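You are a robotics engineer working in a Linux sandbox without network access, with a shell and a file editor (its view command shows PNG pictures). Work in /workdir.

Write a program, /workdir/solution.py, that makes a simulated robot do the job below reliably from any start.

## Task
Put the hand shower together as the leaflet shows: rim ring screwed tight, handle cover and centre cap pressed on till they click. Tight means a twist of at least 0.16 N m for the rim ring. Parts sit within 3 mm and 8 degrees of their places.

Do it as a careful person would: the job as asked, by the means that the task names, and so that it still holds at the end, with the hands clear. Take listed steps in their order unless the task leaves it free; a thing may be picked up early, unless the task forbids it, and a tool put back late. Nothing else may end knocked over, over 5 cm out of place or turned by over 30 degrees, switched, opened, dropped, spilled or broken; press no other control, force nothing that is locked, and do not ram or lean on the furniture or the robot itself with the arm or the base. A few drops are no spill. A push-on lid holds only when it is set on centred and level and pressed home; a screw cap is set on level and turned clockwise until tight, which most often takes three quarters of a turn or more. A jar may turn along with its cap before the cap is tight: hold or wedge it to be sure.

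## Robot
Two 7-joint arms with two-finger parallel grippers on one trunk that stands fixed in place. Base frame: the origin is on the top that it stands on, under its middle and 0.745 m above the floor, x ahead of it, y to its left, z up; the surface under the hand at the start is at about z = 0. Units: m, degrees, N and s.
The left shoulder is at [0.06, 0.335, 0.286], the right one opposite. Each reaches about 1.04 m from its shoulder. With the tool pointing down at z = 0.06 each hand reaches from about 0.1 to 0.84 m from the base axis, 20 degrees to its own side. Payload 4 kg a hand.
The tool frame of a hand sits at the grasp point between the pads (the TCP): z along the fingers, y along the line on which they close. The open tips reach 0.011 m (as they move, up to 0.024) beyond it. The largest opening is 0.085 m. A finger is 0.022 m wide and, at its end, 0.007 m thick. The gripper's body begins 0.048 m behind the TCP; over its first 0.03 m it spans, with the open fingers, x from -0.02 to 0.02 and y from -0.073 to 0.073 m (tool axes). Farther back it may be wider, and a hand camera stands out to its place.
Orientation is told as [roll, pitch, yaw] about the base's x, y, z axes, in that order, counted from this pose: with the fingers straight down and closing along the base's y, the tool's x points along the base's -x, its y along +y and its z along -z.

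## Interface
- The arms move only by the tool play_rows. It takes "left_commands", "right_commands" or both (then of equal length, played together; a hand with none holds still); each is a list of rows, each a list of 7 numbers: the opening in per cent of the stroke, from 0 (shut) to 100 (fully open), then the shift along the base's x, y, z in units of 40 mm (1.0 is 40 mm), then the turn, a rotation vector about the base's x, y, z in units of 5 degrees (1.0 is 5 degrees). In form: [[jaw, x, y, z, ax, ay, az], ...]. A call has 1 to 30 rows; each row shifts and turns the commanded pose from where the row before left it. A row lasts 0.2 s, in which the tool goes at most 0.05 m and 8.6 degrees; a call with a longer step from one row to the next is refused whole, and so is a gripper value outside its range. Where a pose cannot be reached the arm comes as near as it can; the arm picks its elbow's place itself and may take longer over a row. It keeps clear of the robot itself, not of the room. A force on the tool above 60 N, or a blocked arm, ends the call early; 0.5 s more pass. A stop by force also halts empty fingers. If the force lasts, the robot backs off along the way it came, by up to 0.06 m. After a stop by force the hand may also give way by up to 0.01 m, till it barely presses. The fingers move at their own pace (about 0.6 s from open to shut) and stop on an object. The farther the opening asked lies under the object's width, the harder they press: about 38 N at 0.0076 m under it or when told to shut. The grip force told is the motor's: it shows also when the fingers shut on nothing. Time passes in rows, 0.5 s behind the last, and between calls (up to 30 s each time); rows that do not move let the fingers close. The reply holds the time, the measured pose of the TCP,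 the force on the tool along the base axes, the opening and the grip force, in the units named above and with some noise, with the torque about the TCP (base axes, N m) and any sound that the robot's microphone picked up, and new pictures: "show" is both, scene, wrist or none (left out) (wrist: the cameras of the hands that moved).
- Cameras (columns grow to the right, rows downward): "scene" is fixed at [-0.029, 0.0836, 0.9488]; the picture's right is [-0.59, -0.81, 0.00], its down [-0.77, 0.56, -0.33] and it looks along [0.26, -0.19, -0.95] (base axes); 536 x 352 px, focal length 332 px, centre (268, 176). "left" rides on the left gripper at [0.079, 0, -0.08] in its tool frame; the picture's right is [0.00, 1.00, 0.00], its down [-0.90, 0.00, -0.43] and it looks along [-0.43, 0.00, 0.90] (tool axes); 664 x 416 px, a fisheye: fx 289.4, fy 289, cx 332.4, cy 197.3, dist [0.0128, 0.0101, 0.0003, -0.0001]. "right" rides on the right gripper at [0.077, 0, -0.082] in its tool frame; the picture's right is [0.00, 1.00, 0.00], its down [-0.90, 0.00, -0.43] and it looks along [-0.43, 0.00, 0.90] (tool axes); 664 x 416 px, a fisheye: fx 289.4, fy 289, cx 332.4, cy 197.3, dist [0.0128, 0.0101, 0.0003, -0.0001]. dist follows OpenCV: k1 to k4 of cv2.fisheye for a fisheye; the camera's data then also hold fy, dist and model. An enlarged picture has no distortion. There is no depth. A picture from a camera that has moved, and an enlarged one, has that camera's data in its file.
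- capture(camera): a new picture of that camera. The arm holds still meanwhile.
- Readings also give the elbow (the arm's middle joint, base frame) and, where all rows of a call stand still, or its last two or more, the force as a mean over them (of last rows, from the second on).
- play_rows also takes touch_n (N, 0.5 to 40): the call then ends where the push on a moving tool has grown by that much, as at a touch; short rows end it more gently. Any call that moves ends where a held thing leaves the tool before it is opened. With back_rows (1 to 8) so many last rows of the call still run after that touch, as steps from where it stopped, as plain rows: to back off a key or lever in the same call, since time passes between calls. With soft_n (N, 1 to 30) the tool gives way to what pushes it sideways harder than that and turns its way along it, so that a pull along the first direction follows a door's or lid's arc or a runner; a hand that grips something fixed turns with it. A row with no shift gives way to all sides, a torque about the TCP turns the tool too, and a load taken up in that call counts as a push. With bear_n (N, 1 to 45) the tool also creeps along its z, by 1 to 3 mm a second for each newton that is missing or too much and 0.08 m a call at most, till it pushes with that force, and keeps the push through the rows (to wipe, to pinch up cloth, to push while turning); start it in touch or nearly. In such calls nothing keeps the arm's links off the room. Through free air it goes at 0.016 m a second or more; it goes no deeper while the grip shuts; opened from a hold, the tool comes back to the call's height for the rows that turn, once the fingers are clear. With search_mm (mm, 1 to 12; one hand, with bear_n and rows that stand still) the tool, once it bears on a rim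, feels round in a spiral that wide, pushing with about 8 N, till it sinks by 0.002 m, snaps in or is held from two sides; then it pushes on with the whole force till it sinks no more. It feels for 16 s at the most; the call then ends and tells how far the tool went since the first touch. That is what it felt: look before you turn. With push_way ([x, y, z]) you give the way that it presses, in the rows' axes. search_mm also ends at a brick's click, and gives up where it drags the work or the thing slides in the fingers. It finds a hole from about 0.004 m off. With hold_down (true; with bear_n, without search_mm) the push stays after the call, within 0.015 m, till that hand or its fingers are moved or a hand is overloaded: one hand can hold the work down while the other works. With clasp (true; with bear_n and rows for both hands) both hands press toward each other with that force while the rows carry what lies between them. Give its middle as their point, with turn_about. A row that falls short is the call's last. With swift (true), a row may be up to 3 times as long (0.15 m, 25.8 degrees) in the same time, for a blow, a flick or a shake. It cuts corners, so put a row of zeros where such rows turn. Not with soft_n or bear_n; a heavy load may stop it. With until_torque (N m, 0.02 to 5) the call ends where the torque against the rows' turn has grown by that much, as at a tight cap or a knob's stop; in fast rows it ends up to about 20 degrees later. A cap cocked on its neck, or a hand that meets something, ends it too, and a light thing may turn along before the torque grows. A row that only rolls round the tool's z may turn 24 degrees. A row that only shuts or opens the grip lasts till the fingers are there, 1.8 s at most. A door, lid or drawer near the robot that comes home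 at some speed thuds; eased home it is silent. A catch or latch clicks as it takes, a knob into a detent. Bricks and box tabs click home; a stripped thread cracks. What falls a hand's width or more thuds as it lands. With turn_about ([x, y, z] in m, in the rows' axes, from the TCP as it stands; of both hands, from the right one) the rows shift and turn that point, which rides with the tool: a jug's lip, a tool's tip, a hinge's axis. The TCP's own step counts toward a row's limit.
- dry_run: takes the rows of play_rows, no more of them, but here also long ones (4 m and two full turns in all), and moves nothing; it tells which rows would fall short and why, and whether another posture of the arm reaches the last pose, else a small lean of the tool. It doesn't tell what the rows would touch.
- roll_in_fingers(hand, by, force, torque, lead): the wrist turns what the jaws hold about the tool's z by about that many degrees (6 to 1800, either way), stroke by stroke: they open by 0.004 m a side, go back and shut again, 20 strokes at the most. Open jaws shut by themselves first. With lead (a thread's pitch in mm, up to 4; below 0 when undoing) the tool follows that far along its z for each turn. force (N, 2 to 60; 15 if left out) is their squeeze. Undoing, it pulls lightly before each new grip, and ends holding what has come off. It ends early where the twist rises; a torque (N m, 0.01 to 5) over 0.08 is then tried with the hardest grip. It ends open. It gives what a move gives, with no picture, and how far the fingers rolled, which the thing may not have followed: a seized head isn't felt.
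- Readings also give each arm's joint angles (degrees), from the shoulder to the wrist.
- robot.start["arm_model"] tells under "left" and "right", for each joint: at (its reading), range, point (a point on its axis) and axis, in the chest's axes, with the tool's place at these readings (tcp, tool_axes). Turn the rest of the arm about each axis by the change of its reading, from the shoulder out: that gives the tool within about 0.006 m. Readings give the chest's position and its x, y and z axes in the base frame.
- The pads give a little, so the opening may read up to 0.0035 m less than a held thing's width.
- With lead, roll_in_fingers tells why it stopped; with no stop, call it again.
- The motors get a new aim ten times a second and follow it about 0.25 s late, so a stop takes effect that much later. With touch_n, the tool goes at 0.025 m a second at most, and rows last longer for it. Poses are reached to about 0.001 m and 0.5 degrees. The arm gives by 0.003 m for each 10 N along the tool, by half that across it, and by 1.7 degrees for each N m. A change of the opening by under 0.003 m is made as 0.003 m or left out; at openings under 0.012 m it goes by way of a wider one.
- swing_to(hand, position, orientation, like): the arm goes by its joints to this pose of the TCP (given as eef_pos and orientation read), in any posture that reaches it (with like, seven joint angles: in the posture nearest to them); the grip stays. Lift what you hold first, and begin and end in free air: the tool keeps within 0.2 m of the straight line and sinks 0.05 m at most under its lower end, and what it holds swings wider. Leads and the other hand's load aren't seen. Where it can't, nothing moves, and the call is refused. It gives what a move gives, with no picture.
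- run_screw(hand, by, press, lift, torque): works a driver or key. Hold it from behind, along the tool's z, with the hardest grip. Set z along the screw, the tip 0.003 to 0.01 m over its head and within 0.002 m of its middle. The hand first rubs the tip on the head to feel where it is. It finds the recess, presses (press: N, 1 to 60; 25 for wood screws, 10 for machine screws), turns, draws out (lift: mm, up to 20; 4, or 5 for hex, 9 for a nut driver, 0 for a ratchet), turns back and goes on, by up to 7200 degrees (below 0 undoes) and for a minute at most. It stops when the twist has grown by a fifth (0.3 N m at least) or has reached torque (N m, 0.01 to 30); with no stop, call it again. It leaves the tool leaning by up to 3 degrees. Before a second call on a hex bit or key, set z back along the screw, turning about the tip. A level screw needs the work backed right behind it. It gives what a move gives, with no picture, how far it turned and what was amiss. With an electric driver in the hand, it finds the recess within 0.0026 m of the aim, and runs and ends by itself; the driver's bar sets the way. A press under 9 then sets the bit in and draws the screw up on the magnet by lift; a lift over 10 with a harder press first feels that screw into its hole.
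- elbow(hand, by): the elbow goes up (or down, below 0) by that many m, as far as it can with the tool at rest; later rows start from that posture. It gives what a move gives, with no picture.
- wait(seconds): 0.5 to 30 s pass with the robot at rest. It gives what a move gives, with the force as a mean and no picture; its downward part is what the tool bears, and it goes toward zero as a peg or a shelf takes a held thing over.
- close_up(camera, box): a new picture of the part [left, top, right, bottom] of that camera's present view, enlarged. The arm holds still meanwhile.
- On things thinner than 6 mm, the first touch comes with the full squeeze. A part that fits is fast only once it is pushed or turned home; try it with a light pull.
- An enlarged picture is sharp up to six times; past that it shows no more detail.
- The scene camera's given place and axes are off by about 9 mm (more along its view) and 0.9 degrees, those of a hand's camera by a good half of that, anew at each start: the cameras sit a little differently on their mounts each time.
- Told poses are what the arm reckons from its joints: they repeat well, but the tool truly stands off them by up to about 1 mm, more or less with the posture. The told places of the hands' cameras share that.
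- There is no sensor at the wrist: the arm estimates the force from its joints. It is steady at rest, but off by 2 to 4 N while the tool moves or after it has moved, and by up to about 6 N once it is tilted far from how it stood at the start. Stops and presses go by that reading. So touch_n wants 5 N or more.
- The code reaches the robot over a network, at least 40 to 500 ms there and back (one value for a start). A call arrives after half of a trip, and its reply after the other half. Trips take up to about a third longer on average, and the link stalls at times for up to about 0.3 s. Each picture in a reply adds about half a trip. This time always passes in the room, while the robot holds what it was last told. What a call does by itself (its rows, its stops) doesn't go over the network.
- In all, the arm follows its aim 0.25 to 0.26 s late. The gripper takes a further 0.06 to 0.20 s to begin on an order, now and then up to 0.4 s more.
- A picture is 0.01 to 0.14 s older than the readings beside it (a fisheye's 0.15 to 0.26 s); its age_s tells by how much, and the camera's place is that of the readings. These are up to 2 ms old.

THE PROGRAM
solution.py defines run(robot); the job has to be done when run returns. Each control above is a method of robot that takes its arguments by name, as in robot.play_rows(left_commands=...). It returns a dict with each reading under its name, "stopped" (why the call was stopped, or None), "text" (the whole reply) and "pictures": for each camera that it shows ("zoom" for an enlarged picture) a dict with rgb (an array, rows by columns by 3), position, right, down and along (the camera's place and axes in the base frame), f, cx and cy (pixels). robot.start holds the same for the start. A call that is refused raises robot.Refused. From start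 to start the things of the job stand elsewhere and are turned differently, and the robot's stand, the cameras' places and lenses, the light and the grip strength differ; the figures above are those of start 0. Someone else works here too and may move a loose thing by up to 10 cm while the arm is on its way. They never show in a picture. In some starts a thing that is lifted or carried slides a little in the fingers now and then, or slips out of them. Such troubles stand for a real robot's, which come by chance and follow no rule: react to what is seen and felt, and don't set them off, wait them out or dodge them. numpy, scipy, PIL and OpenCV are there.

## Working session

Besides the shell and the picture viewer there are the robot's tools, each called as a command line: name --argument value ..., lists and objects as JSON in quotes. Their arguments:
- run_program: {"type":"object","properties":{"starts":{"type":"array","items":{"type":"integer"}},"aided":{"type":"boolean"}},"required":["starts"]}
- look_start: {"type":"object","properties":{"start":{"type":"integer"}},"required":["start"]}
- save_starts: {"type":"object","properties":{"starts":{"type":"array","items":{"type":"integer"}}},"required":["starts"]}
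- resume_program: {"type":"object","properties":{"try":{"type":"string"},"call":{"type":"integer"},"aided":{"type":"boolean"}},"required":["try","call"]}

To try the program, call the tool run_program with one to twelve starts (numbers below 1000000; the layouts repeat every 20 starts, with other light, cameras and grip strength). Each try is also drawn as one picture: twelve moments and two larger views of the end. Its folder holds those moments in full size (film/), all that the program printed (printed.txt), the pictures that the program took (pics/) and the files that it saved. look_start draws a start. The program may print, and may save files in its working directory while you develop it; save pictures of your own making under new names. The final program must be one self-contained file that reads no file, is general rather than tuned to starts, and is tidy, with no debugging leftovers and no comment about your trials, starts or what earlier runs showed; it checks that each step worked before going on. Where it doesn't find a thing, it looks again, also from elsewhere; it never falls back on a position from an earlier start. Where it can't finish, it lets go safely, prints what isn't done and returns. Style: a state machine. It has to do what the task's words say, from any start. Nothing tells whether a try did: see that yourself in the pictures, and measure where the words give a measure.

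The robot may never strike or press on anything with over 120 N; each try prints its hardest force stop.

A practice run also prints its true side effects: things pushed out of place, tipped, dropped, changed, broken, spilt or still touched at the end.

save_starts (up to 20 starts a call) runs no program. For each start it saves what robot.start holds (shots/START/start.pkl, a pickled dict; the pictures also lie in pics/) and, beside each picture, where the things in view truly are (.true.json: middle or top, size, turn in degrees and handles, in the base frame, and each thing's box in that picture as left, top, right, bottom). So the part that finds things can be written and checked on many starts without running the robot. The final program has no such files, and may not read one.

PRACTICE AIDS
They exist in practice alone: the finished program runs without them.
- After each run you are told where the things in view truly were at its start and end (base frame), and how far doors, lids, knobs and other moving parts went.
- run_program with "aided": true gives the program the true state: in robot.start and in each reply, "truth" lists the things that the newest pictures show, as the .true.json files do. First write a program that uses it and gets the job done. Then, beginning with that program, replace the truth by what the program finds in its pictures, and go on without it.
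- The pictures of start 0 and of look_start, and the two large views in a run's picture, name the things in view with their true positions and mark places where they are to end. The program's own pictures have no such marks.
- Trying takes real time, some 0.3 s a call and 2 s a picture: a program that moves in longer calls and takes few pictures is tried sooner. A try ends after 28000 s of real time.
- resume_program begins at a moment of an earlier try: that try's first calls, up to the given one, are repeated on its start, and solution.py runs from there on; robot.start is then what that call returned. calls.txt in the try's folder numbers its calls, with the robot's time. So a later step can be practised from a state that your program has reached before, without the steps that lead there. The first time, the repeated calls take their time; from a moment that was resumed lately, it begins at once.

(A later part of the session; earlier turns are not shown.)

View /workdir/v/c192.png

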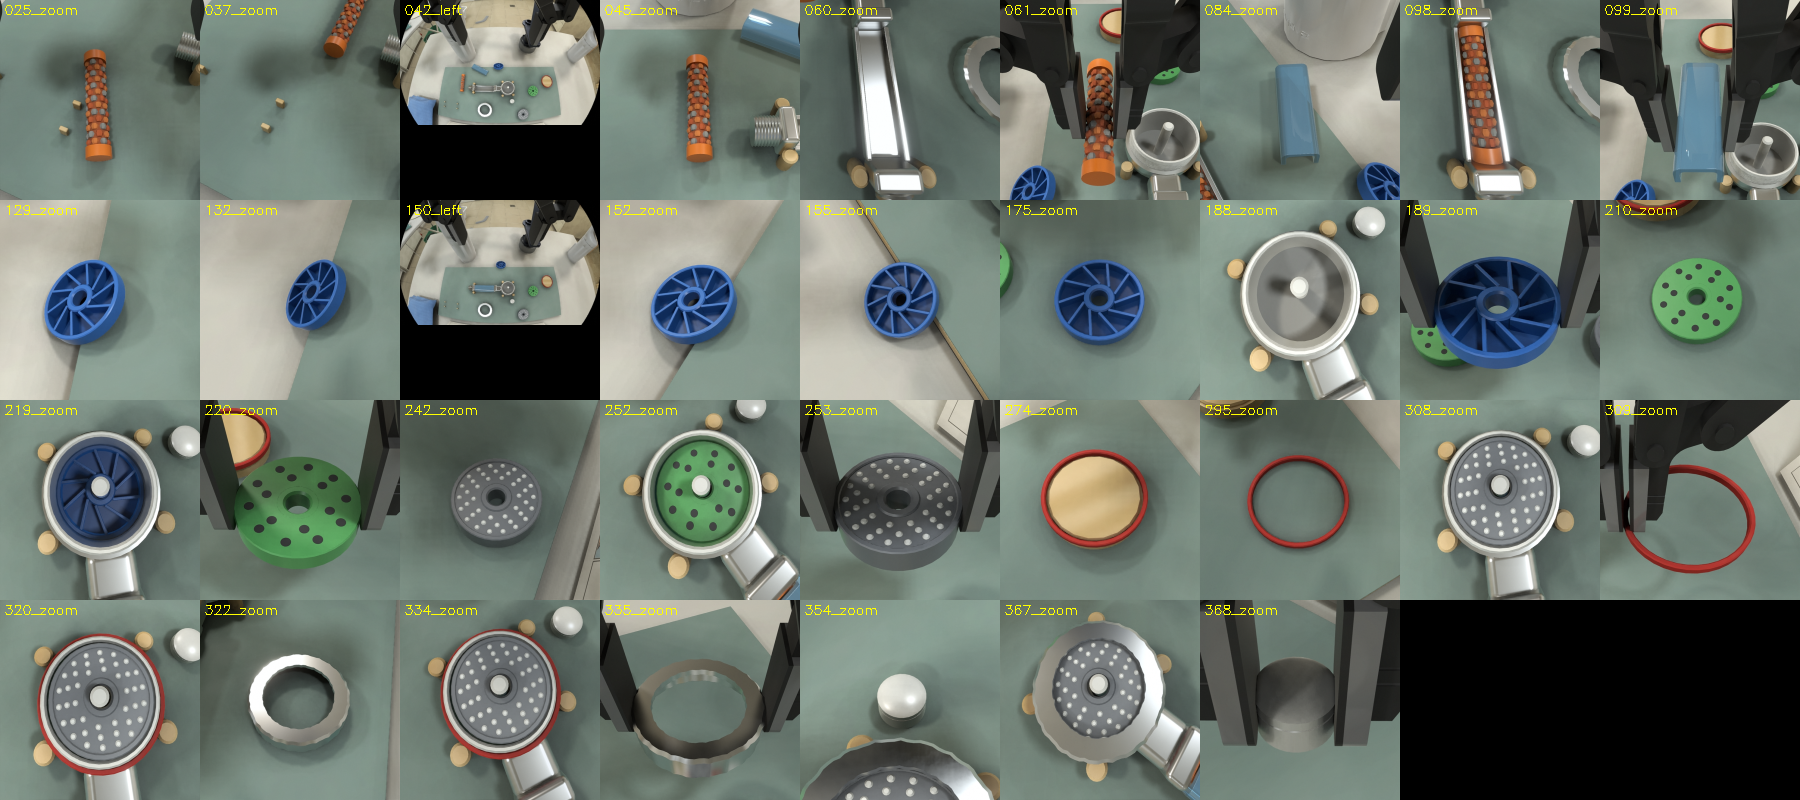

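View /workdir/v/c208.png

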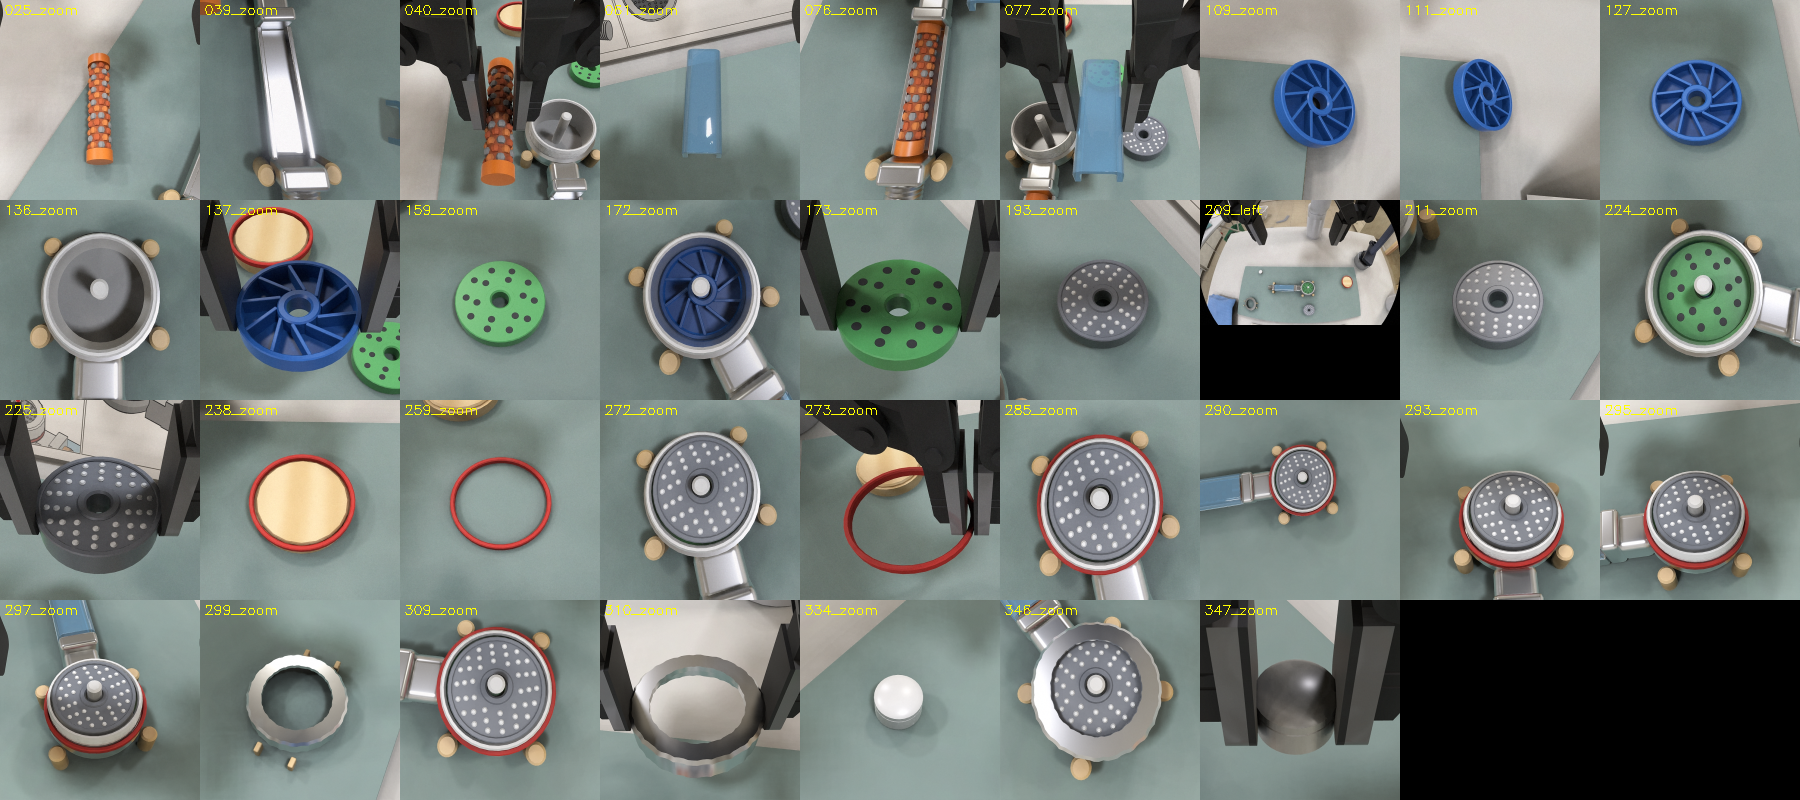

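```bash
cd /workdir && cat src/10_core.py src/20_picture.py && cat t63.py && nproc
```

```text
"""Assembles the hand shower on its board, in the order of the leaflet.

Lengths are in metres and angles in degrees. A hand's "heading" is the way in which its camera
sticks out; the fingers close across it. The board's frame has u along the shower's handle and
v toward the leaflet.
"""
import re
from contextlib import suppress
from copy import copy
from dataclasses import dataclass, replace
from enum import Enum, auto
from functools import lru_cache
from itertools import product

import cv2
import numpy as np
from scipy.interpolate import interp1d
from scipy.ndimage import gaussian_filter1d, map_coordinates
from scipy.optimize import least_squares
from scipy.spatial import ConvexHull
from scipy.spatial.distance import cdist
from scipy.spatial.transform import Rotation

MM = 0.001
UPRIGHT = (0.0, 0.0)


def wrap(angle):
    return (angle + 180.0) % 360.0 - 180.0


def way(angle):
    return np.array([np.cos(np.radians(angle)), np.sin(np.radians(angle))])


def bearing(vector):
    return float(np.degrees(np.arctan2(vector[1], vector[0])))


def at(xy, z):
    return np.array([xy[0], xy[1], z], float)


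def about_z(angle, lean=UPRIGHT):
    """Turned about the vertical, and then leaning by these angles about its own x and y."""
    return Rotation.from_euler('ZYX', [angle, lean[1], lean[0]], degrees=True)


# ---------------------------------------------------------------- pictures

BOARD_COLOUR = np.array([0.315, 0.355, 0.330])


def ramp(value, low, high):
    return np.clip((value - low) / (high - low), 0.0, 1.0)


def shade_of(rgb, name):
    """One aspect of a white-balanced picture, as an image with one or more channels."""
    r, g, b = np.moveaxis(rgb, -1, 0)
    total = r + g + b + 12.0
    red, green, blue = (r - g) / total, (g - (r + b) / 2) / total, (b - r) / total
    channels = {
        'any': lambda: [np.log(total), 4 * red, 4 * blue],
        'light': lambda: [np.log(total)],
        'grey': lambda: [ramp(np.abs(green) + np.abs(red) / 2, 0.045, 0.015)],
        'board': lambda: [ramp(green, 0.008, 0.023) * ramp(red, 0.03, 0.01)],
        'orange': lambda: [ramp(red, 0.08, 0.19)],
        'red': lambda: [ramp(red, 0.12, 0.30)],
        'pale red': lambda: [ramp(red, 0.02, 0.06) * ramp(green, 0.003, -0.012)],
        'green': lambda: [ramp(green, 0.07, 0.14)],
        'blue': lambda: [ramp(blue - 2 * green, 0.10, 0.26)],
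        'sky': lambda: [ramp(blue, 0.025, 0.10) * ramp(green, -0.03, -0.005)],
        'pale sky': lambda: [ramp(blue, 0.021, 0.052) * ramp(green, -0.03, -0.005)],
    }[name]()
    return np.stack(channels, axis=-1).astype(np.float32)


def blurred(image, sigma):
    return cv2.GaussianBlur(image, (0, 0), sigma).reshape(image.shape)


def sample(image, pixels):
    """The image's channels at these (column, row) places; the border continues outward."""
    rows, columns = pixels[..., 1], pixels[..., 0]
    return np.stack([map_coordinates(image[..., c], [rows, columns], order=1, mode='nearest')
                     for c in range(image.shape[2])], axis=-1)


def edge_field(shade, sigma, signed):
    """Per pixel a vector up to 1 long: down the slope if signed, else at twice the slope's angle."""
    down, right = np.gradient(blurred(shade, sigma) * sigma, axis=(0, 1))
    power = (right ** 2 + down ** 2).sum(axis=2, keepdims=True)
    if signed:
        return -np.concatenate([right, down], axis=2) / np.sqrt(power + 0.06 ** 2)
    parts = [(right ** 2 - down ** 2).sum(axis=2), (2 * right * down).sum(axis=2)]
    return np.stack(parts, axis=-1) / (power + 0.025 ** 2)


class Picture:
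    """A picture with its camera. `mount` corrects the told place and axes, `tint` the colours."""

    def __init__(self, data, mount=None, tint=None):
        self.rgb = np.asarray(data['rgb'])
        self.f, self.fy = data['f'], data.get('fy') or data['f']
        self.cx, self.cy = data['cx'], data['cy']
        self.dist = data['dist'] if data.get('model') == 'fisheye' else None
        self.told_place = np.array(data['position'], float)
        self.told_axes = np.array([data['right'], data['down'], data['along']], float).T
        self.tint = np.ones(3) if tint is None else tint
        self.shades = {}
        self.correct(mount)

    def correct(self, mount):
        mount = np.zeros(6) if mount is None else mount
        self.place = self.told_place + self.told_axes @ mount[:3]
        self.axes = self.told_axes @ Rotation.from_rotvec(mount[3:]).as_matrix()

    def tinted(self, tint):
        other = copy(self)
        other.tint, other.shades = np.array(tint, float), {}
        return other

    def project(self, points):
        x, y, z = np.moveaxis((points - self.place) @ self.axes, -1, 0)
        if self.dist is None:
            scale = 1.0 / np.maximum(z, 1e-6)
        else:
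            radius = np.hypot(x, y) + 1e-12
            angle = np.arctan2(radius, z)
            scale = angle * (1 + sum(k * angle ** (2 * i + 2) for i, k in enumerate(self.dist))) / radius
        return np.stack([self.cx + self.f * x * scale, self.cy + self.fy * y * scale], axis=-1)

    def shows(self, pixels):
        return ((pixels >= 1) & (pixels <= np.array(self.rgb.shape[1::-1]) - 2)).all(axis=-1)

    def scale(self, point):
        """Pixels per metre, across the line of sight, at this point."""
        ends = self.project(np.array([point, point + MM * self.axes[:, 0]]))
        return float(np.linalg.norm(ends[1] - ends[0])) / MM

    def colours(self, points):
        return sample(self.rgb.astype(np.float32), self.project(points)) * self.tint

    def shade(self, name):
        if name not in self.shades:
            self.shades[name] = shade_of(blurred(self.rgb.astype(np.float32), 0.8) * self.tint, name)
        return self.shades[name]
import glob,sys,json,os
SRC=sys.argv[1] if len(sys.argv)>1 else 'src'
for f in sorted(glob.glob(SRC+'/[1-7]0_*.py')): exec(open(f).read(),globals())
def data(f):
    d=json.load(open(f[:-4]+'.json')); d['rgb']=cv2.imread(f)[...,::-1].copy(); return d
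def pic(run,n,mount=None,tint=None): return Picture(data(glob.glob(f'runs/{run}/pics/{n:03d}_*.png')[0]),mount,tint)
def mm(v,d=1): return np.round(np.asarray(v)*1000,d).tolist()
def calib(run,ns,xy,yaw,verbose=True):
    ps=[pic(run,ns[0])]; cup=Pose.flat(xy,RIM_TOP,yaw)
    board=np.median(ps[0].colours(cup.carry(disc_patch(42,60,-32))),axis=0); tint=BOARD_COLOUR/(board/board.sum())
    cup=sweep(ps,OPEN_CUP,along_sight(ps[0],cup,(-10,0,10)),40,1.2); sight=cup.centre-ps[0].place
    cup=Pose(cup.centre+sight*(RIM_TOP-cup.centre[2])/sight[2],cup.turn)
    ps+=[pic(run,n,None,tint) for n in ns[1:]]
    if verbose:
        for p in ps:
            r=sweep([p],OPEN_CUP,along_sight(p,cup,range(-15,16,3)),20,0.8); r2=sweep([p],OPEN_CUP,along_sight(p,r,range(-3,4)),1.2,0.2)
            s=settle([p],OPEN_CUP,r2,(2,2,2,0,0,0),(0.5,0.4)); print('   view',mm(r.centre),mm(s.pose.centre),'sup %.2f'%s.support,'cam',mm((s.pose.centre-p.place)@p.axes))
    mount,s=bundle(ps,OPEN_CUP,cup)
    each=[round(float((m.weights*(np.abs(m.misses(s.pose))<.35*MM)).mean()),2) for m in s.matches]
    if verbose: print(run,'mount',mm(mount[:3]),np.round(np.degrees(mount[3:]),2).tolist(),'cup',mm(s.pose.centre),'sup %.2f'%s.support,each)
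    return mount,tint,s,ps
if __name__=='__main__':
    for run in ('057_start194','057_start190','057_start191'): calib(run,(12,14,17,19),(.3288,-.1308),-45)
    calib('057_start194',(30,32,35,37),(.3288,-.1308),-45)
2
```

```bash
cd /workdir && sed -n 1,340p src/70_job.py
```

```text
# ---------------------------------------------------------------- the job

class State(Enum):
    FIND_BOARD = auto()
    SURVEY = auto()
    APPROACH = auto()
    PICK = auto()
    SET_ASIDE = auto()
    ALIGN = auto()
    INSERT = auto()
    TIGHTEN = auto()
    PRESS = auto()
    CHECK = auto()
    CHECK_SEAL = auto()
    RECOVER = auto()
    FINISH = auto()


class Trouble(Exception):
    """A step did not go as it should."""


MISFITS = (ValueError, RuntimeError, cv2.error)     # what a fit raises on a picture that makes no sense
TROUBLE_LIMIT = 14
VISIT_LIMIT = 150
SEATED = 2.2 * MM
MISSING = -3.0 * MM
TIP_GIVE = 0.8 * MM
VIEWS = ((0, -30, 0.31), (0, 20, 0.34), (-230, 60, 0.30), (230, 60, 0.30))     # u and v (mm) and height


class Job:
    """One method for each state; each returns the state that follows."""

    def __init__(self, robot):
        self.robot = robot
        self.hands = [Hand(robot, 'left'), Hand(robot, 'right')]
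        self.hand = self.hands[0]
        self.todo = list(PARTS)
        self.body = None        # the cup's rim, with the board's axes
        self.lying = {}         # where each loose part was last seen
        self.bulky = []         # obstacles beside the board
        self.grasp = None
        self.held = None        # the held part's pose in the tool's frame
        self.held_gap = 0.0
        self.begin_part()

    def begin_part(self):
        self.visits = self.troubles = self.looks = self.misses = self.presses = self.asides = 0
        self.checked = 0        # the count of troubles when it was last looked at in its place
        self.handled = False    # it has been lifted
        self.placed = False     # it has been let into its place
        self.screwed = False    # it is screwed tight
        self.rejected = False   # it is at its place, but does not sit right
        self.refuted = []       # places where the part was thought to lie and didn't
        self.blocked = []       # grasps that didn't work
        self.taken = []         # places where something stood in the way

    def run(self):
        state = State.FIND_BOARD
        while state is not State.FINISH:
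            self.visits += 1
            try:
                state = getattr(self, state.name.lower())()
            except (Trouble, self.robot.Refused, *MISFITS) as trouble:
                print(f'{self.kind.name}: {trouble}')
                self.troubles += 1
                state = State.RECOVER
            if self.troubles > TROUBLE_LIMIT or self.visits > VISIT_LIMIT:
                state = State.FINISH
        self.finish()

    # -- what is known

    @property
    def kind(self):
        return self.todo[0]

    @property
    def board(self):
        return Pose.flat(self.body.xy(*np.negative(CUP_ON_BOARD)), 0.0, self.body.yaw)

    @property
    def cup_shape(self):
        return OPEN_CUP if RING in self.todo else RINGED_CUP

    @property
    def seat(self):
        """Where the present part belongs."""
        xy = self.body.xy(*CHANNEL_ON_BODY) if self.kind.long else self.body.centre
        return Pose(at(xy, self.kind.seat * MM), self.body.turn)

    def seat_heading(self, hand):
        """Along the handle for long parts; for round ones near the present heading, with the wrist at ease."""
        xy = self.seat.centre
        if self.kind.long:
            return min((self.body.yaw, self.body.yaw + 180), key=lambda heading: abs(hand.roll(xy, heading)))
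        return hand.azimuth(xy) + float(np.clip(hand.roll(xy, hand.heading), -45, 45))

    def seat_strain(self, hand):
        return strain(hand, self.seat.centre, self.seat_heading(hand))

    def placer(self):
        """The hand that suits the seat."""
        return min(self.hands, key=lambda hand: self.seat_strain(hand) + 5.0 * (hand is not self.hand))

    def obstacles(self, stand=True):
        others = [stone for kind, pose in self.lying.items() if kind is not self.kind for stone in footprint(kind, pose)]
        return np.array(fixtures(self.board, RING not in self.todo, stand) + others + self.bulky + self.taken)

    def on_stand(self, pose):
        return self.kind is SEAL and np.linalg.norm(pose.centre[:2] - self.board.xy(*STAND_ON_BOARD)) < 15 * MM

    def on_seat(self, pose):
        return np.linalg.norm((pose.centre - self.seat.centre)[:2]) < 15 * MM

    def outside(self, xy):
        """How far this place lies beyond the board's edge."""
        return (np.abs(self.board.local(at(xy, 0.0))[:2]) - [0.29, 0.125]).max()

    def beside_body(self, points):
        """How far these places lie beyond the body's outline."""
        u, v, _ = np.moveaxis(self.body.local(points), -1, 0)
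        return np.minimum(np.hypot(u, v) - 31 * MM, np.maximum(np.abs(u - 0.1) - 0.072, np.abs(v) - 17 * MM))

    def rests(self, guess):
        """The heights at which the present part's middle may rest level at about this place."""
        if self.on_stand(guess):
            return [STAND_TOP]
        if self.on_seat(guess):
            return [guess.centre[2]]
        outside = self.outside(guess.centre)
        floors = [BOARD_TOP] * bool(outside < 12 * MM) + [0.0] * bool(outside > -5 * MM)
        return [floor + self.kind.size[2] * MM / 2 for floor in floors]

    @property
    def clicked(self):
        return any(hand.snapped for hand in self.hands)

    def possible(self, pose):
        """Whether the present part can lie like this: not in the table or the board, nor in the filled cup."""
        kind = self.kind
        floor = BOARD_TOP * (self.outside(pose.centre) < -kind.size[0] * MM / 2)
        if pose.centre[2] - half_height(kind, pose.turn) < floor - 5 * MM:
            return False
        u, v, z = self.body.local(pose.carry(kind.patch)).T
        return NOZZLE in self.todo or not np.any((np.hypot(u, v) < (30 if kind is CAP else 24) * MM) & (z < -3 * MM))

    def holding(self):
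        return self.held is not None and self.hand.gap > max(self.held_gap - 5 * MM, self.held_gap / 2)

    # -- moving

    def go(self, *place, **options):
        """A move through free air that has to arrive, with the held part still there."""
        for _ in range(3):
            stop = self.hand.move(*place, **options)
            self.confirm_hold()
            if stop is None:
                self.hand.trim()
                return
            if 'left the tool' not in stop:
                break
        raise Trouble(f'the move ended early ({stop})')

    def confirm_hold(self):
        if self.held is not None and not self.holding():
            self.held = None
            raise Trouble('it slipped out of the fingers')

    def rise(self, gap=None):
        """Goes straight up till the fingers and what they hold are above everything on the board."""
        hand, z = self.hand, TRAVEL_Z
        if gap is not None:
            hand.grip(gap)
        if self.held is not None:
            z = max(z, CLEAR_Z + half_height(self.kind, hand.turn * self.held.turn) - hand.turn.apply(self.held.centre)[2])
        self.go(z=max(z, hand.aim[2]), step=0.02)
        if hand.lean != UPRIGHT and (self.held is None or hand.lean[1] < 0):
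            self.go(lean=UPRIGHT)

    def look_from(self, xy, z, heading, **options):
        """Brings the hand to rest as near to this viewpoint as the arm allows."""
        far = min(REACH[1], np.sqrt(0.72 ** 2 - (z + 0.03) ** 2))
        self.go(self.hand.aloof(self.hand.within(xy, REACH[0] + 0.01, far)), z, heading, rest=2, **options)

    def use(self, hand):
        """Makes this the working hand, with the other one out of the way and its camera calibrated."""
        if hand is not self.hand or hand.parked:
            self.hand.park()
            self.hand = hand
            hand.swing(hand.within(self.body.centre, far=0.6), hand.azimuth(self.body.centre))
        if hand.mount is None:
            self.calibrate()

    def calibrate(self):
        """Finds the camera's true place on the hand from views of the cup with the wrist turned."""
        hand, shape, cup = self.hand, self.cup_shape, self.body
        ahead = hand.azimuth(cup.centre)
        self.look_from(cup.centre[:2] - 0.06 * way(ahead), 0.19, ahead, gap=STROKE)
        pictures = [hand.view(cup.centre, 0.075)]
        board = np.median(pictures[0].colours(cup.carry(disc_patch(42, 60, -32))) / pictures[0].tint, axis=0)
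        hand.tint = BOARD_COLOUR / (board / board.sum())
        cup = sweep(pictures, shape, along_sight(pictures[0], cup, (-10, 0, 10)), 40, 1.2)
        sight = cup.centre - pictures[0].place
        cup = Pose(cup.centre + sight * (RIM_TOP - cup.centre[2]) / sight[2], cup.turn)
        for roll in (-85, 0, 85):
            self.look_from(cup.centre[:2], 0.09, ahead + roll)
            pictures.append(hand.view(cup.centre, 0.05))
        mount, sighting = bundle(pictures, shape, cup)
        if sighting.support < 0.5:
            self.body = None
            raise Trouble('the shower body is not where the board has it')
        hand.mount, self.body = mount, sighting.pose

    # -- the states

    def find_board(self):
        """Looks for the board from high up, and then for the body on it."""
        hand = self.hand
        for other in self.hands:
            if not other.parked:
                other.move(other.within(other.aim, far=0.6), HIGH_Z)
        next(other for other in self.hands if other is not hand).park()
        for place, heading in (((0.30, -0.05), 20.0), ((0.36, 0.12), 0.0), ((0.33, -0.16), -20.0)):
            hand.swing(hand.within(np.array(place) * [1.0, hand.sign], far=0.6), heading * hand.sign)
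            hand.move(rest=2)
            seen, found = hand.view(), []
            for green in (0.96, 1.0, 1.04):
                picture = seen.tinted((1.0, green, 1.0))
                plan = Plan(picture, Pose.flat((0.35, 0.0), BOARD_TOP), (0.55, 0.65), 5 * MM)
                found.append((*plan.search(BOARD, np.arange(0.0, 180.0, 3.0), count=1)[0], picture))
            score, xy, yaw, picture = max(found, key=lambda option: option[0])
            if score > 0.4:
                yaw += 180.0 * (way(yaw + 90) @ xy < 0)
                board = settle([picture], BOARD.shape, Pose.flat(xy, BOARD_TOP, yaw), (10, 10, 0, 0, 0, 3), (10, 5, 3)).pose
                self.body = Pose.flat(board.xy(*CUP_ON_BOARD), RIM_TOP, board.yaw)
                self.calibrate()
                return State.SURVEY
        raise Trouble('the board is not in view')

    def survey(self):
        """Looks down on the whole board for the loose parts, from another place each time that one is missed."""
        self.use(self.hand)
        board, kind, view = self.board, self.kind, self.looks % len(VIEWS)
        self.look_from(board.xy(*VIEWS[view][:2]), VIEWS[view][2], board.yaw + 90, gap=STROKE)
        plan = Plan(self.hand.view(), Pose.flat(board.centre, 0.02, board.yaw), (0.44, 0.3), MM)
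        self.bulky = self.bulky or [(x, y, 12 * MM, 60 * MM) for x, y, _ in plan.points[::15, ::15][plan.cloth(-10)[::15, ::15]]]
        for part in [kind] if view else self.todo:
            self.find_lying(plan, part)
        if kind not in self.lying and (self.handled or self.troubles):
            self.find_fallen(plan)
        if kind in self.lying:
            return State.APPROACH
        self.looks += 1
        if self.looks % len(VIEWS) == 0:
            self.refuted = []
        if self.handled:
            return State.CHECK
        raise Trouble('it is not in view')

    def find_lying(self, plan, part):
        """Notes where a part lies about level on the board or beside it."""
        u, v, _ = np.moveaxis(self.board.local(plan.points), -1, 0)
        reached = [(span > REACH[0]) & (span < REACH[1]) for span in (plan.distance(hand.shoulder) for hand in self.hands)]
        masks = [(v < 0.15) | (np.abs(u) > 0.2), np.any(reached, axis=0), plan.distance(np.zeros(2)) > 0.08,
                 part.long | (self.beside_body(plan.points) > -9 * MM), ~plan.cloth(0 if part is CARTRIDGE else 24)]
        masks += [plan.distance(xy) > 15 * MM for xy in self.refuted if part is self.kind]
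        yaws = self.body.yaw + np.arange(0.0, 180.0, 7.5) if part.long else [0.0]
        height = part.size[2] * MM
        self.lying.pop(part, None)
        for score, xy, yaw in plan.search(DISTANT.get(part, part), yaws, np.all(masks, axis=0)):
            on_board = self.outside(xy) < 10 * MM * (part is not CAP)
            pose = Pose.flat(xy, BOARD_TOP + height / 2, yaw) if on_board else Pose.flat(plan.at_height(xy, height), height / 2, yaw)
            if score > (0.45 if part.shade == 'grey' else 0.18) and (on_board or self.confirm(part, pose)):
                self.lying[part] = pose
                return

    def find_fallen(self, plan):
        """Notes where the present part may have fallen: at a patch of its shade, or on its seat, where it would not show."""
        kind = self.kind
        u, v, _ = np.abs(np.moveaxis(self.board.local(plan.points), -1, 0))
        masks = [u < 0.31, v < 0.147, ~plan.cloth(24)] + [plan.distance(xy) > 20 * MM for xy in self.refuted]
        masks += [plan.distance(pose.centre) > (part.size[0] / 2 + 2) * MM for part, pose in self.lying.items()
                  if part.shade == kind.shade]
        if kind.shade == 'grey':
            masks += [u < 0.285, v < 0.12, (self.beside_body(plan.points) > 0) | (len(self.refuted) > 3)]
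        xy = plan.blot(DISTANT.get(kind, kind), np.all(masks, axis=0))
        untried = self.handled and all(np.linalg.norm(old - self.seat.centre[:2]) > MM for old in self.refuted)
        if untried and (xy is None or self.refuted):
            self.lying[kind] = self.seat
        elif xy is not None:
            yaw = plan.search(kind, np.arange(0.0, 180.0, 7.5), plan.distance(xy) < 10 * MM, 1)[0][2] if kind.long else 0.0
            self.lying[kind] = Pose.flat(xy, 0.03, yaw)

    def confirm(self, part, guess):
        """Whether an enlarged picture from afar shows this part beside the board. On the board's edge it may slope."""
        picture = self.hand.view(guess.centre, part.size[0] * MM / 2 + 0.03)
        sighting = fit_flat(picture, part, guess)
        strict = part.shade == 'grey' or self.board.local(guess.centre)[1] > 0.15
        return likeness(picture, part, sighting.pose) > 0.5 and sighting.support > (0.9 if strict else 0.3) * part.sure

    def choose_grasp(self, pose):
        kind, on_stand = self.kind, self.on_stand(pose)
        obstacles, best = self.obstacles(stand=not on_stand), None
        for grasp in grasps(kind, pose, on_stand):
            lowest = BOARD_TOP + MM if pose.slant > 10 and not grasp.beside else 0.0
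            tight = replace(grasp, tips=max(grasp.tips, lowest)).crowding(obstacles)
            for hand in self.hands:
                cost = grasp.cost + tight + grasp.strain(hand) + min(self.seat_strain(hand), 15.0)
                cost += (wrap(grasp.heading - hand.heading) / 120) ** 2 if hand is self.hand else 5.0
                cost += sum(20.0 if old.hand is hand else 10.0 for old in self.blocked
                            if np.linalg.norm(old.xy - grasp.xy) < 12 * MM and abs(wrap(2 * (old.heading - grasp.heading))) < 50)
                if cost < (best.cost if best else np.inf):
                    best = replace(grasp, cost=cost, hand=hand)
        if best is None:
            raise Trouble('it lies out of reach')
        return best

    def inspect(self, guess):
        """The part's pose, from where the hand is and, unless it lies level, from a second place. None if it isn't there."""
        hand, kind = self.hand, self.kind
        picture = hand.view(guess.centre, kind.size[0] * MM / 2 + 0.028)
        level = max((fit_flat(picture, kind, Pose.flat(guess.centre, z, guess.yaw)) for z in self.rests(guess)),
                    key=lambda sighting: sighting.support)
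        seen = likeness(picture, kind, level.pose)
        if level.support >= kind.sure and seen > 0.5:
            return level.pose
        if seen < 0.25 and not self.handled:
            return None
        if self.troubles % 2:
            self.look_from(hand.aim, TRAVEL_Z + 0.01, hand.heading - np.copysign(60.0, hand.roll(hand.aim, hand.heading)))
        else:
            aside = way(hand.heading + 90) * np.sign(way(hand.heading + 90) @ (self.body.centre - hand.aim)[:2] + 1e-9)
            self.look_from(hand.aim[:2] + 0.05 * aside - 0.02 * way(hand.heading), TRAVEL_Z + 0.01, hand.heading)
        start = level.pose if seen > 0.6 and self.possible(level.pose) and guess.slant < STEEP else guess
        second = hand.view(start.centre, kind.size[0] * MM / 2 + 0.035)
        tilted = fit_tilted([picture, second], kind, Pose.flat(start.centre, start.centre[2], start.yaw), self.possible)
```

```bash
cd /workdir && sed -n 340,700p src/70_job.py
```

```text
        tilted = fit_tilted([picture, second], kind, Pose.flat(start.centre, start.centre[2], start.yaw), self.possible)
        fits, seen = tilted.support / kind.sure, likeness(second, kind, tilted.pose)
        return tilted.pose if (fits >= 1 and seen > 0.25) or (fits >= (0.8 if kind is RING else 0.7) and seen > 0.5) else None

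    def approach(self):
        """Goes over the part with the hand that suits it, and looks at it closely."""
        kind = self.kind
        if kind not in self.lying:
            return State.CHECK if self.placed else State.SURVEY
        guess = self.lying[kind]
        if kind is SEAL and self.on_seat(guess) and self.troubles > self.checked:
            del self.lying[kind]
            return State.CHECK
        grasp = self.choose_grasp(guess)
        self.use(grasp.hand)
        self.blocked.append(grasp)
        self.look_from(guess.centre, TRAVEL_Z, grasp.heading, gap=STROKE)
        self.blocked.pop()
        pose = self.inspect(guess)
        if pose is None:
            self.refuted.append(self.lying.pop(kind).centre[:2])
            self.looks += len(self.refuted) > 1
            raise Trouble('it is not where it was seen')
        in_place = np.linalg.norm((pose.centre - self.seat.centre)[:2]) < 4 * MM and pose.tilt < 15
        if in_place and not self.rejected and kind is not RING:
            del self.lying[kind]
            return State.CHECK
        self.lying[kind] = pose
        self.grasp = self.choose_grasp(pose)
        if self.grasp.hand is not grasp.hand or np.linalg.norm((pose.centre - guess.centre)[:2]) > 15 * MM:
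            return State.APPROACH
        return State.PICK

    def pick(self):
        hand, kind, grasp, pose = self.hand, self.kind, self.grasp, self.lying[self.kind]
        pinch, place = kind is SEAL, grasp.place
        opened = tip_length(grasp.opening) - tip_length(grasp.width)
        force = TOUCH + 2 * min(len(self.blocked), 3)
        self.blocked.append(grasp)
        if grasp.lean != UPRIGHT:
            self.go(heading=grasp.heading, gap=grasp.opening)
        self.go(place[:2], hand.aim[2], grasp.heading, gap=grasp.opening, lean=grasp.lean)
        hand.arrive(place[:2], place[2] + opened + max(16 * MM, 32 * MM - grasp.tips))
        if hand.lower(place[2] - 3 * MM * pinch, 2 * MM, force) and hand.place[2] > place[2]:
            if hand.place[2] - place[2] - opened > max(0.0, BOARD_TOP * (pose.slant > 10) - grasp.tips) + 3 * MM:
                raise Trouble('the fingers met something on their way down')
            hand.move(z=hand.aim[2] - opened)
        hand.grip(0.0)
        if abs(hand.gap - grasp.width) > min((7 if pose.slant > 10 else 4) * MM, grasp.width / 2):
            hand.grip(grasp.opening)
            raise Trouble('the fingers did not close on it')
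        self.blocked.pop()
        if LEVEL < pose.slant < 75:
            self.taken += stones(pose, (0, 0), (0, 0), kind.size[0] / 2, 20)
        plain = pose.tilt <= LEVEL and hand.lean == UPRIGHT and grasp.width < 70 * MM
        middle = hand.tool.local(pose.centre)
        if plain or not pinch:
            middle[1] = np.sign(middle[1]) * SEAL_WALL_RADIUS * pinch
        self.held, self.held_gap = Pose(middle, Rotation.identity() if plain else hand.turn.inv() * pose.turn), hand.gap
        del self.lying[kind]
        if kind is RING and self.on_seat(pose) and pose.centre[2] < RING.entered * MM and pose.tilt < 10:
            if not self.rejected:
                return State.TIGHTEN
            hand.screw(-1080.0)
        self.refuted, self.handled, self.placed, self.screwed, self.rejected = [], True, False, False, False
        for other in self.hands:
            other.snapped = False
        self.go(z=hand.aim[2] + 27 * MM, step=0.01, rest=1)
        self.rise()
        return State.ALIGN if plain and np.isfinite(self.seat_strain(hand)) else State.SET_ASIDE

    def free_spots(self, obstacles):
        """Places on the board as (cost, xy), best first: clear ones that suit this hand and one that reaches the seat."""
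        hand, board, placer, options = self.hand, self.board, self.placer(), []
        radius = max(self.kind.size[0] * MM / 2, 0.042 * (self.kind is SEAL), 0.025)
        for u, v in product(range(-255, 256, 15), range(-105, 106, 15)):
            xy = board.xy(u, v)
            room = min(room_at(at(xy, BOARD_TOP + MM)[None], obstacles), 0.3 - abs(u) * MM, 0.135 - abs(v) * MM) - radius
            cost = crowding(room - 18 * MM) + 10 * np.linalg.norm(xy - hand.place[:2])
            options.append((cost + sum(strain(other, xy, other.azimuth(xy), 0.65) for other in (hand, placer)), xy))
        return sorted(options, key=lambda option: option[0])

    def resting_place(self, lean):
        """Where the held part is to lie, and how the hand stands to lay it there with this lean."""
        hand, held, obstacles, placer = self.hand, self.held, self.obstacles(), self.placer()
        leaning = about_z(0.0, lean)
        up = (leaning * held.turn).apply([0.0, 0.0, 1.0])
        topple = 0.35 * self.kind.size[0] * MM * (1 - up[2]) * (up[2] > 0.05) * at(way(bearing(up)), 0.0)
        offset = topple - leaning.apply(held.centre + [0.0, 0.0, tip_length(hand.gap)])
        tips, best = BOARD_TOP + dip(lean, hand.gap), (np.inf, None, None)
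        for cost, spot in self.free_spots(obstacles):
            for heading in range(0, 360, 15) if cost + 1 < best[0] else ():
                grasp = Grasp(spot + about_z(heading).apply(offset)[:2], heading, tips, hand.gap, lean=lean)
                awkward = max(grasp.strain(hand), strain(hand, grasp.place, heading))
                total = cost + 3 * (min(awkward, 100.0) + min(strain(placer, spot, heading), 1.0))
                if total < best[0]:
                    best = min(best, (total + grasp.crowding(obstacles), spot, grasp), key=lambda option: option[0])
        if best[1] is None:
            raise Trouble('there is no room for it')
        return best[1:]

    def set_aside(self):
        """Lays the held part on a clear place of the board to be taken anew, upright or nearer to that than it was."""
        hand, kind, held = self.hand, self.kind, self.held
        tilt = Pose(hand.place, hand.turn * held.turn).tilt
        lean = righting(kind, held, hand.gap) if tilt > STEEP else hand.lean
        spot, grasp = self.resting_place(lean)
        taken, self.taken = self.taken, self.taken + stones(Pose.flat(spot, 0.0), (0, 0), (0, 0), 20, 30)
        self.go(grasp.place[:2], heading=grasp.heading, lean=UPRIGHT if tilt > STEEP else lean)
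        self.go(lean=lean)
        level = max(BOARD_TOP + half_height(kind, hand.turn * held.turn) - hand.turn.apply(held.centre)[2], grasp.place[2] - MM)
        self.go(z=level + 22 * MM, step=0.015)
        hand.lower(grasp.place[2] - 4 * MM, 2 * MM)
        if hand.place[2] > level + (7 if tilt < 20 else 18) * MM:
            raise Trouble('the place for it is taken')
        self.held, self.taken = None, taken
        self.asides += 1
        left = Pose(hand.tool.carry(held.centre), hand.turn * held.turn)
        self.lying[kind] = left if left.slant > 86 else Pose.flat(spot, BOARD_TOP + kind.size[2] * MM / 2, left.yaw)
        self.rise(hand.gap + 11 * MM)
        return State.APPROACH

    def viewpoint(self):
        """Where the hand stops to look at the seat: beside it, with the held part over clear board."""
        hand, seat, obstacles = self.hand, self.seat.centre[:2], self.obstacles()
        if self.kind.long:
            heading = self.seat_heading(hand)
            options = [(seat - 0.072 * way(heading) + side * way(heading + 90), heading) for side in (-0.05, 0.05)]
        else:
            options = [(seat - 0.07 * way(heading), heading) for heading in hand.azimuth(seat) + np.arange(-75, 76, 15)]

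        def cost(option):
            xy, heading = option
            under = Pose.flat(xy, 0.0, heading).carry(self.held.centre * [1.0, 1.0, 0.0]) + [0.0, 0.0, BOARD_TOP + MM]
            short = max(self.kind.size[1] * MM / 2 + 5 * MM - room_at(under[None], obstacles), 0.0)
            return short / (5 * MM) + min(strain(hand, xy, heading), 100.0) + 30 * np.linalg.norm(xy - hand.place[:2])

        return min(options, key=cost)

    def find_seat(self):
        """Looks past the held part at the place where it belongs, and renews the body's pose."""
        hand, kind = self.hand, self.kind
        xy, heading = self.viewpoint()
        self.look_from(xy, TRAVEL_Z, heading)
        if kind.long:
            guess = Pose(at(self.seat.centre, WALL_TOP), self.body.turn)
            picture = hand.view(guess.centre, 0.058)
            rough = sweep([picture], CHANNEL, turned(guess, np.arange(-2, 2.1, 0.5)), 5, 0.3)
            rough = Pose(guess.carry(np.clip(guess.local(rough.centre), [-MM, -1, 0], [MM, 1, 0])), rough.turn)
            sighting = settle([picture], CHANNEL, rough, (1, 1, 0, 0, 0, 1), (1.2, 0.7, 0.5), guess.turn)
        else:
            picture = hand.view(self.body.centre, 0.042)
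            rough = sweep([picture], self.cup_shape, [self.body], 8, 0.3)
            sighting = settle([picture], self.cup_shape, rough, (1, 1, 0, 0, 0, 0), (0.5, 0.4))
        if sighting.support < 0.4:
            self.set_aside()
            self.body = None
            raise Trouble('the shower body is not where it was')
        self.body = Pose(at(sighting.pose.xy(-CHANNEL_ON_BODY[0] * kind.long, 0), RIM_TOP), sighting.pose.turn)

    def measure_held(self):
        """Measures how the part sits in the fingers. Returns whether it is level and held deep enough."""
        hand, kind, shape = self.hand, self.kind, self.kind.shaded or self.kind.shape
        guess = Pose(hand.tool.carry(self.held.centre), hand.turn)
        picture = hand.view(guess.centre, kind.size[0] * MM / 2 + 0.012)
        rough = sweep([picture], shape, along_sight(picture, guess, (0, -2, 2, 4, 6, 8)), 6, 0.5)
        free = settle([picture], shape, rough, (2, 2, 3, 3 * (kind is SEAL), 4, 2 * kind.long), frame=hand.turn)
        if free.support < 0.7 * kind.sure:
            return False
        pose = free.pose
        sight = pose.centre - picture.place
        drop = guess.centre[2] - pose.centre[2]
        if abs(drop) < 2.5 * MM and pose.tilt < 3:
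            pose = Pose.flat(pose.centre + 0.6 * sight * drop / sight[2], pose.centre[2] + 0.6 * drop, pose.yaw)
            pose = settle([picture], shape, pose, (1, 1, 0, 0, 0, kind.long), (0.6, 0.5)).pose
        self.held = Pose(hand.tool.local(pose.centre), hand.turn.inv() * pose.turn)
        return pose.tilt < (3.5 if kind.long else 5) and pose.centre[2] + kind.size[2] * MM / 2 > hand.tips + 2 * MM

    def align(self):
        """Carries the part to the body, and measures both."""
        self.find_seat()
        return State.INSERT if self.measure_held() or self.asides % 4 == 3 else State.SET_ASIDE

    def entered(self):
        self.confirm_hold()
        return self.hand.place[2] + self.held.centre[2] < self.kind.entered * MM

    def insert(self):
        """Lowers the part into its place, feeling for the way in if it catches."""
        hand, kind, seat, held = self.hand, self.kind, self.seat, self.held
        heading = hand.heading
        if kind.long:
            heading += wrap(2 * (seat.yaw - held.yaw - heading)) / 2
        xy = seat.centre[:2] - about_z(heading).apply(held.centre)[:2]
        self.go(xy, TRAVEL_Z, heading)
        for shift in (0, 1, -1, 2, -2, 3, -3) if kind.long else (0,):
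            hand.arrive(xy + shift * MM * way(heading), (kind.entry + 3) * MM - held.centre[2])
            self.confirm_hold()
            hand.lower(max((kind.seat - 3) * MM - held.centre[2], hand.aim[2] - 30 * MM))
            if self.entered():
                break
        if not kind.long and not self.entered():
            hand.move(rest=2, bear_n=20.0 if kind is CAP else 10.0, search_mm=3.0)
            hand.resync()
        if not self.entered():
            self.misses += 1
            raise Trouble('it does not go in')
        if kind is RING:
            return State.TIGHTEN
        self.held, self.placed = None, True
        self.rise(hand.gap + 10 * MM)
        return State.PRESS if kind.clicks and not self.clicked else State.CHECK

    def tighten(self):
        """Screws the ring down till its twist rises, and rises again at once."""
        hand, self.held, self.placed = self.hand, None, True
        for _ in range(7):
            if hand.screw(420.0) < 30 and 'twist' in hand.text:
                self.screwed = True
                self.rise()
                return State.CHECK
        self.reject(self.seat, 'it does not get tight')

    def feel_top(self):
        """Lowers the fingertips onto the part in its place. Returns how much too high they stop."""
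        hand, kind, xy = self.hand, self.kind, self.seat.centre[:2]
        tip = tip_length(kind.probe * MM)
        top = (kind.seat + kind.size[2] / 2) * MM + tip - TIP_GIVE
        self.go(xy, TRAVEL_Z, self.seat_heading(hand), gap=kind.probe * MM, rest=2)
        hand.arrive(xy, 70 * MM + tip)
        for force in (TOUCH, 2 * TOUCH):
            if not hand.lower(top - 5 * MM, 2 * MM, force) or hand.place[2] < top + SEATED:
                break
        return hand.place[2] - top

    def reject(self, pose, why):
        """Marks the part in its place to be taken out again."""
        self.lying[self.kind], self.placed, self.rejected = pose, False, True
        raise Trouble(why)

    def press(self):
        """Presses the part home with the shut fingers, harder step by step, till it snaps."""
        hand = self.hand
        excess = self.feel_top()
        if MISSING < excess < 7 * MM:
            idle, limit = hand.push, hand.aim[2] - 25 * MM
            while not self.clicked and hand.push - idle < 50 and hand.aim[2] > limit:
                if hand.move(z=hand.aim[2] - (3.0 if hand.push - idle < 35 else 1.2) * MM, step=1.5 * MM, rest=1):
                    break
        self.rise()
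        if self.clicked:
            return State.CHECK
        self.presses += 1
        if excess > MISSING and self.presses % 2 == 0:
            self.reject(self.seat, 'it does not click')
        raise Trouble('it does not click')

    def check(self):
        """Feels whether the part sits at its height, and is fastened if it has to be."""
        kind = self.kind
        self.use(self.placer())
        if kind is SEAL:
            return State.CHECK_SEAL
        excess = self.feel_top()
        self.rise()
        self.placed = excess > MISSING
        if not self.placed:
            raise Trouble('it is not in its place')
        if kind.clicks and not self.clicked and excess < 7 * MM:
            return State.PRESS
        pose = Pose(self.seat.centre + [0.0, 0.0, excess], self.seat.turn)
        if kind is RING and not self.screwed and excess < 7 * MM:
            self.lying[kind], self.placed = pose, False
            return State.APPROACH
        if excess > SEATED:
            self.reject(pose, 'it does not sit right')
        return self.next_part()

    def check_seal(self):
        """Looks whether the seal lies round the cup. If one side has caught on the rim, the fingers spread it off."""
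        hand, seat = self.hand, self.seat
        heading = self.seat_heading(hand)
        self.look_from(seat.centre[:2] - hand.eye[0] * way(heading), TRAVEL_Z, heading, gap=STROKE)
        seated = settle([hand.view(seat.centre, 0.045)], SEATED_SEAL, seat, (1, 1, 0, 0, 0, 0))
        if seated.support > 0.75 and np.linalg.norm(seated.pose.centre - seat.centre) < SEATED:
            return self.next_part()
        pose = self.inspect(seat)
        self.placed, self.checked = pose is not None, self.troubles + 1
        if not self.placed:
            raise Trouble('it is not in its place')
        offset = pose.centre - seat.centre
        if np.linalg.norm(offset) < SEATED and pose.tilt <= LEVEL:
            return self.next_part()
        self.misses += 1
        if self.misses % 4 == 0 or not self.on_seat(pose):
            self.reject(pose, 'it does not sit right')
        across = bearing(pose.up if pose.tilt > LEVEL else offset) + 90
        heading = min((across, across + 180), key=lambda h: abs(hand.roll(seat.centre, h)))
        self.go(seat.centre[:2], TRAVEL_Z, heading, gap=11 * MM, rest=2)
        hand.arrive(seat.centre[:2], 66 * MM + tip_length(11 * MM))
        hand.lower(47 * MM + tip_length(11 * MM))
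        hand.move(z=hand.aim[2] - 1.5 * MM, gap=38 * MM, rest=3)
        self.rise(20 * MM)
        return State.CHECK_SEAL

    def next_part(self):
        self.todo.pop(0)
        self.begin_part()
        return State.APPROACH if self.todo else State.FINISH

    def get_clear(self):
        """Goes up from the board; fingers that do not hold the part open first."""
        hand = self.hand
        hand.refresh()
        if not self.holding():
            self.held = None
            if hand.gap < STROKE - 20 * MM and not hand.parked:
                hand.grip(hand.gap + 10 * MM)
        self.rise()

    def recover(self):
        """Gets clear, and goes on from what the hand holds."""
        self.get_clear()
        if self.body is None:
            return State.FIND_BOARD
        if self.held is not None:
            return State.ALIGN if self.misses % 2 and self.held.tilt <= LEVEL else State.SET_ASIDE
        return State.APPROACH

    def put_down(self):
        """Lays down what is held: on a clear place, or else right under the hand."""
        if self.held is not None and self.body is not None:
            with suppress(Trouble, self.robot.Refused):
                self.set_aside()
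        if self.held is not None:
            self.hand.lower(tip_length(self.hand.gap), 4 * MM)
            self.held = None
            self.rise(self.hand.gap + 10 * MM)

    def finish(self):
        """Lets go of anything that is held, clears the hands away and tells what is not done."""
        for step in (self.get_clear, self.put_down, self.hand.park):
            with suppress(Trouble, self.robot.Refused):
                step()
        print('Not done: ' + ', '.join(kind.name for kind in self.todo) if self.todo else 'The hand shower is assembled.')


def run(robot):
    Job(robot).run()
```

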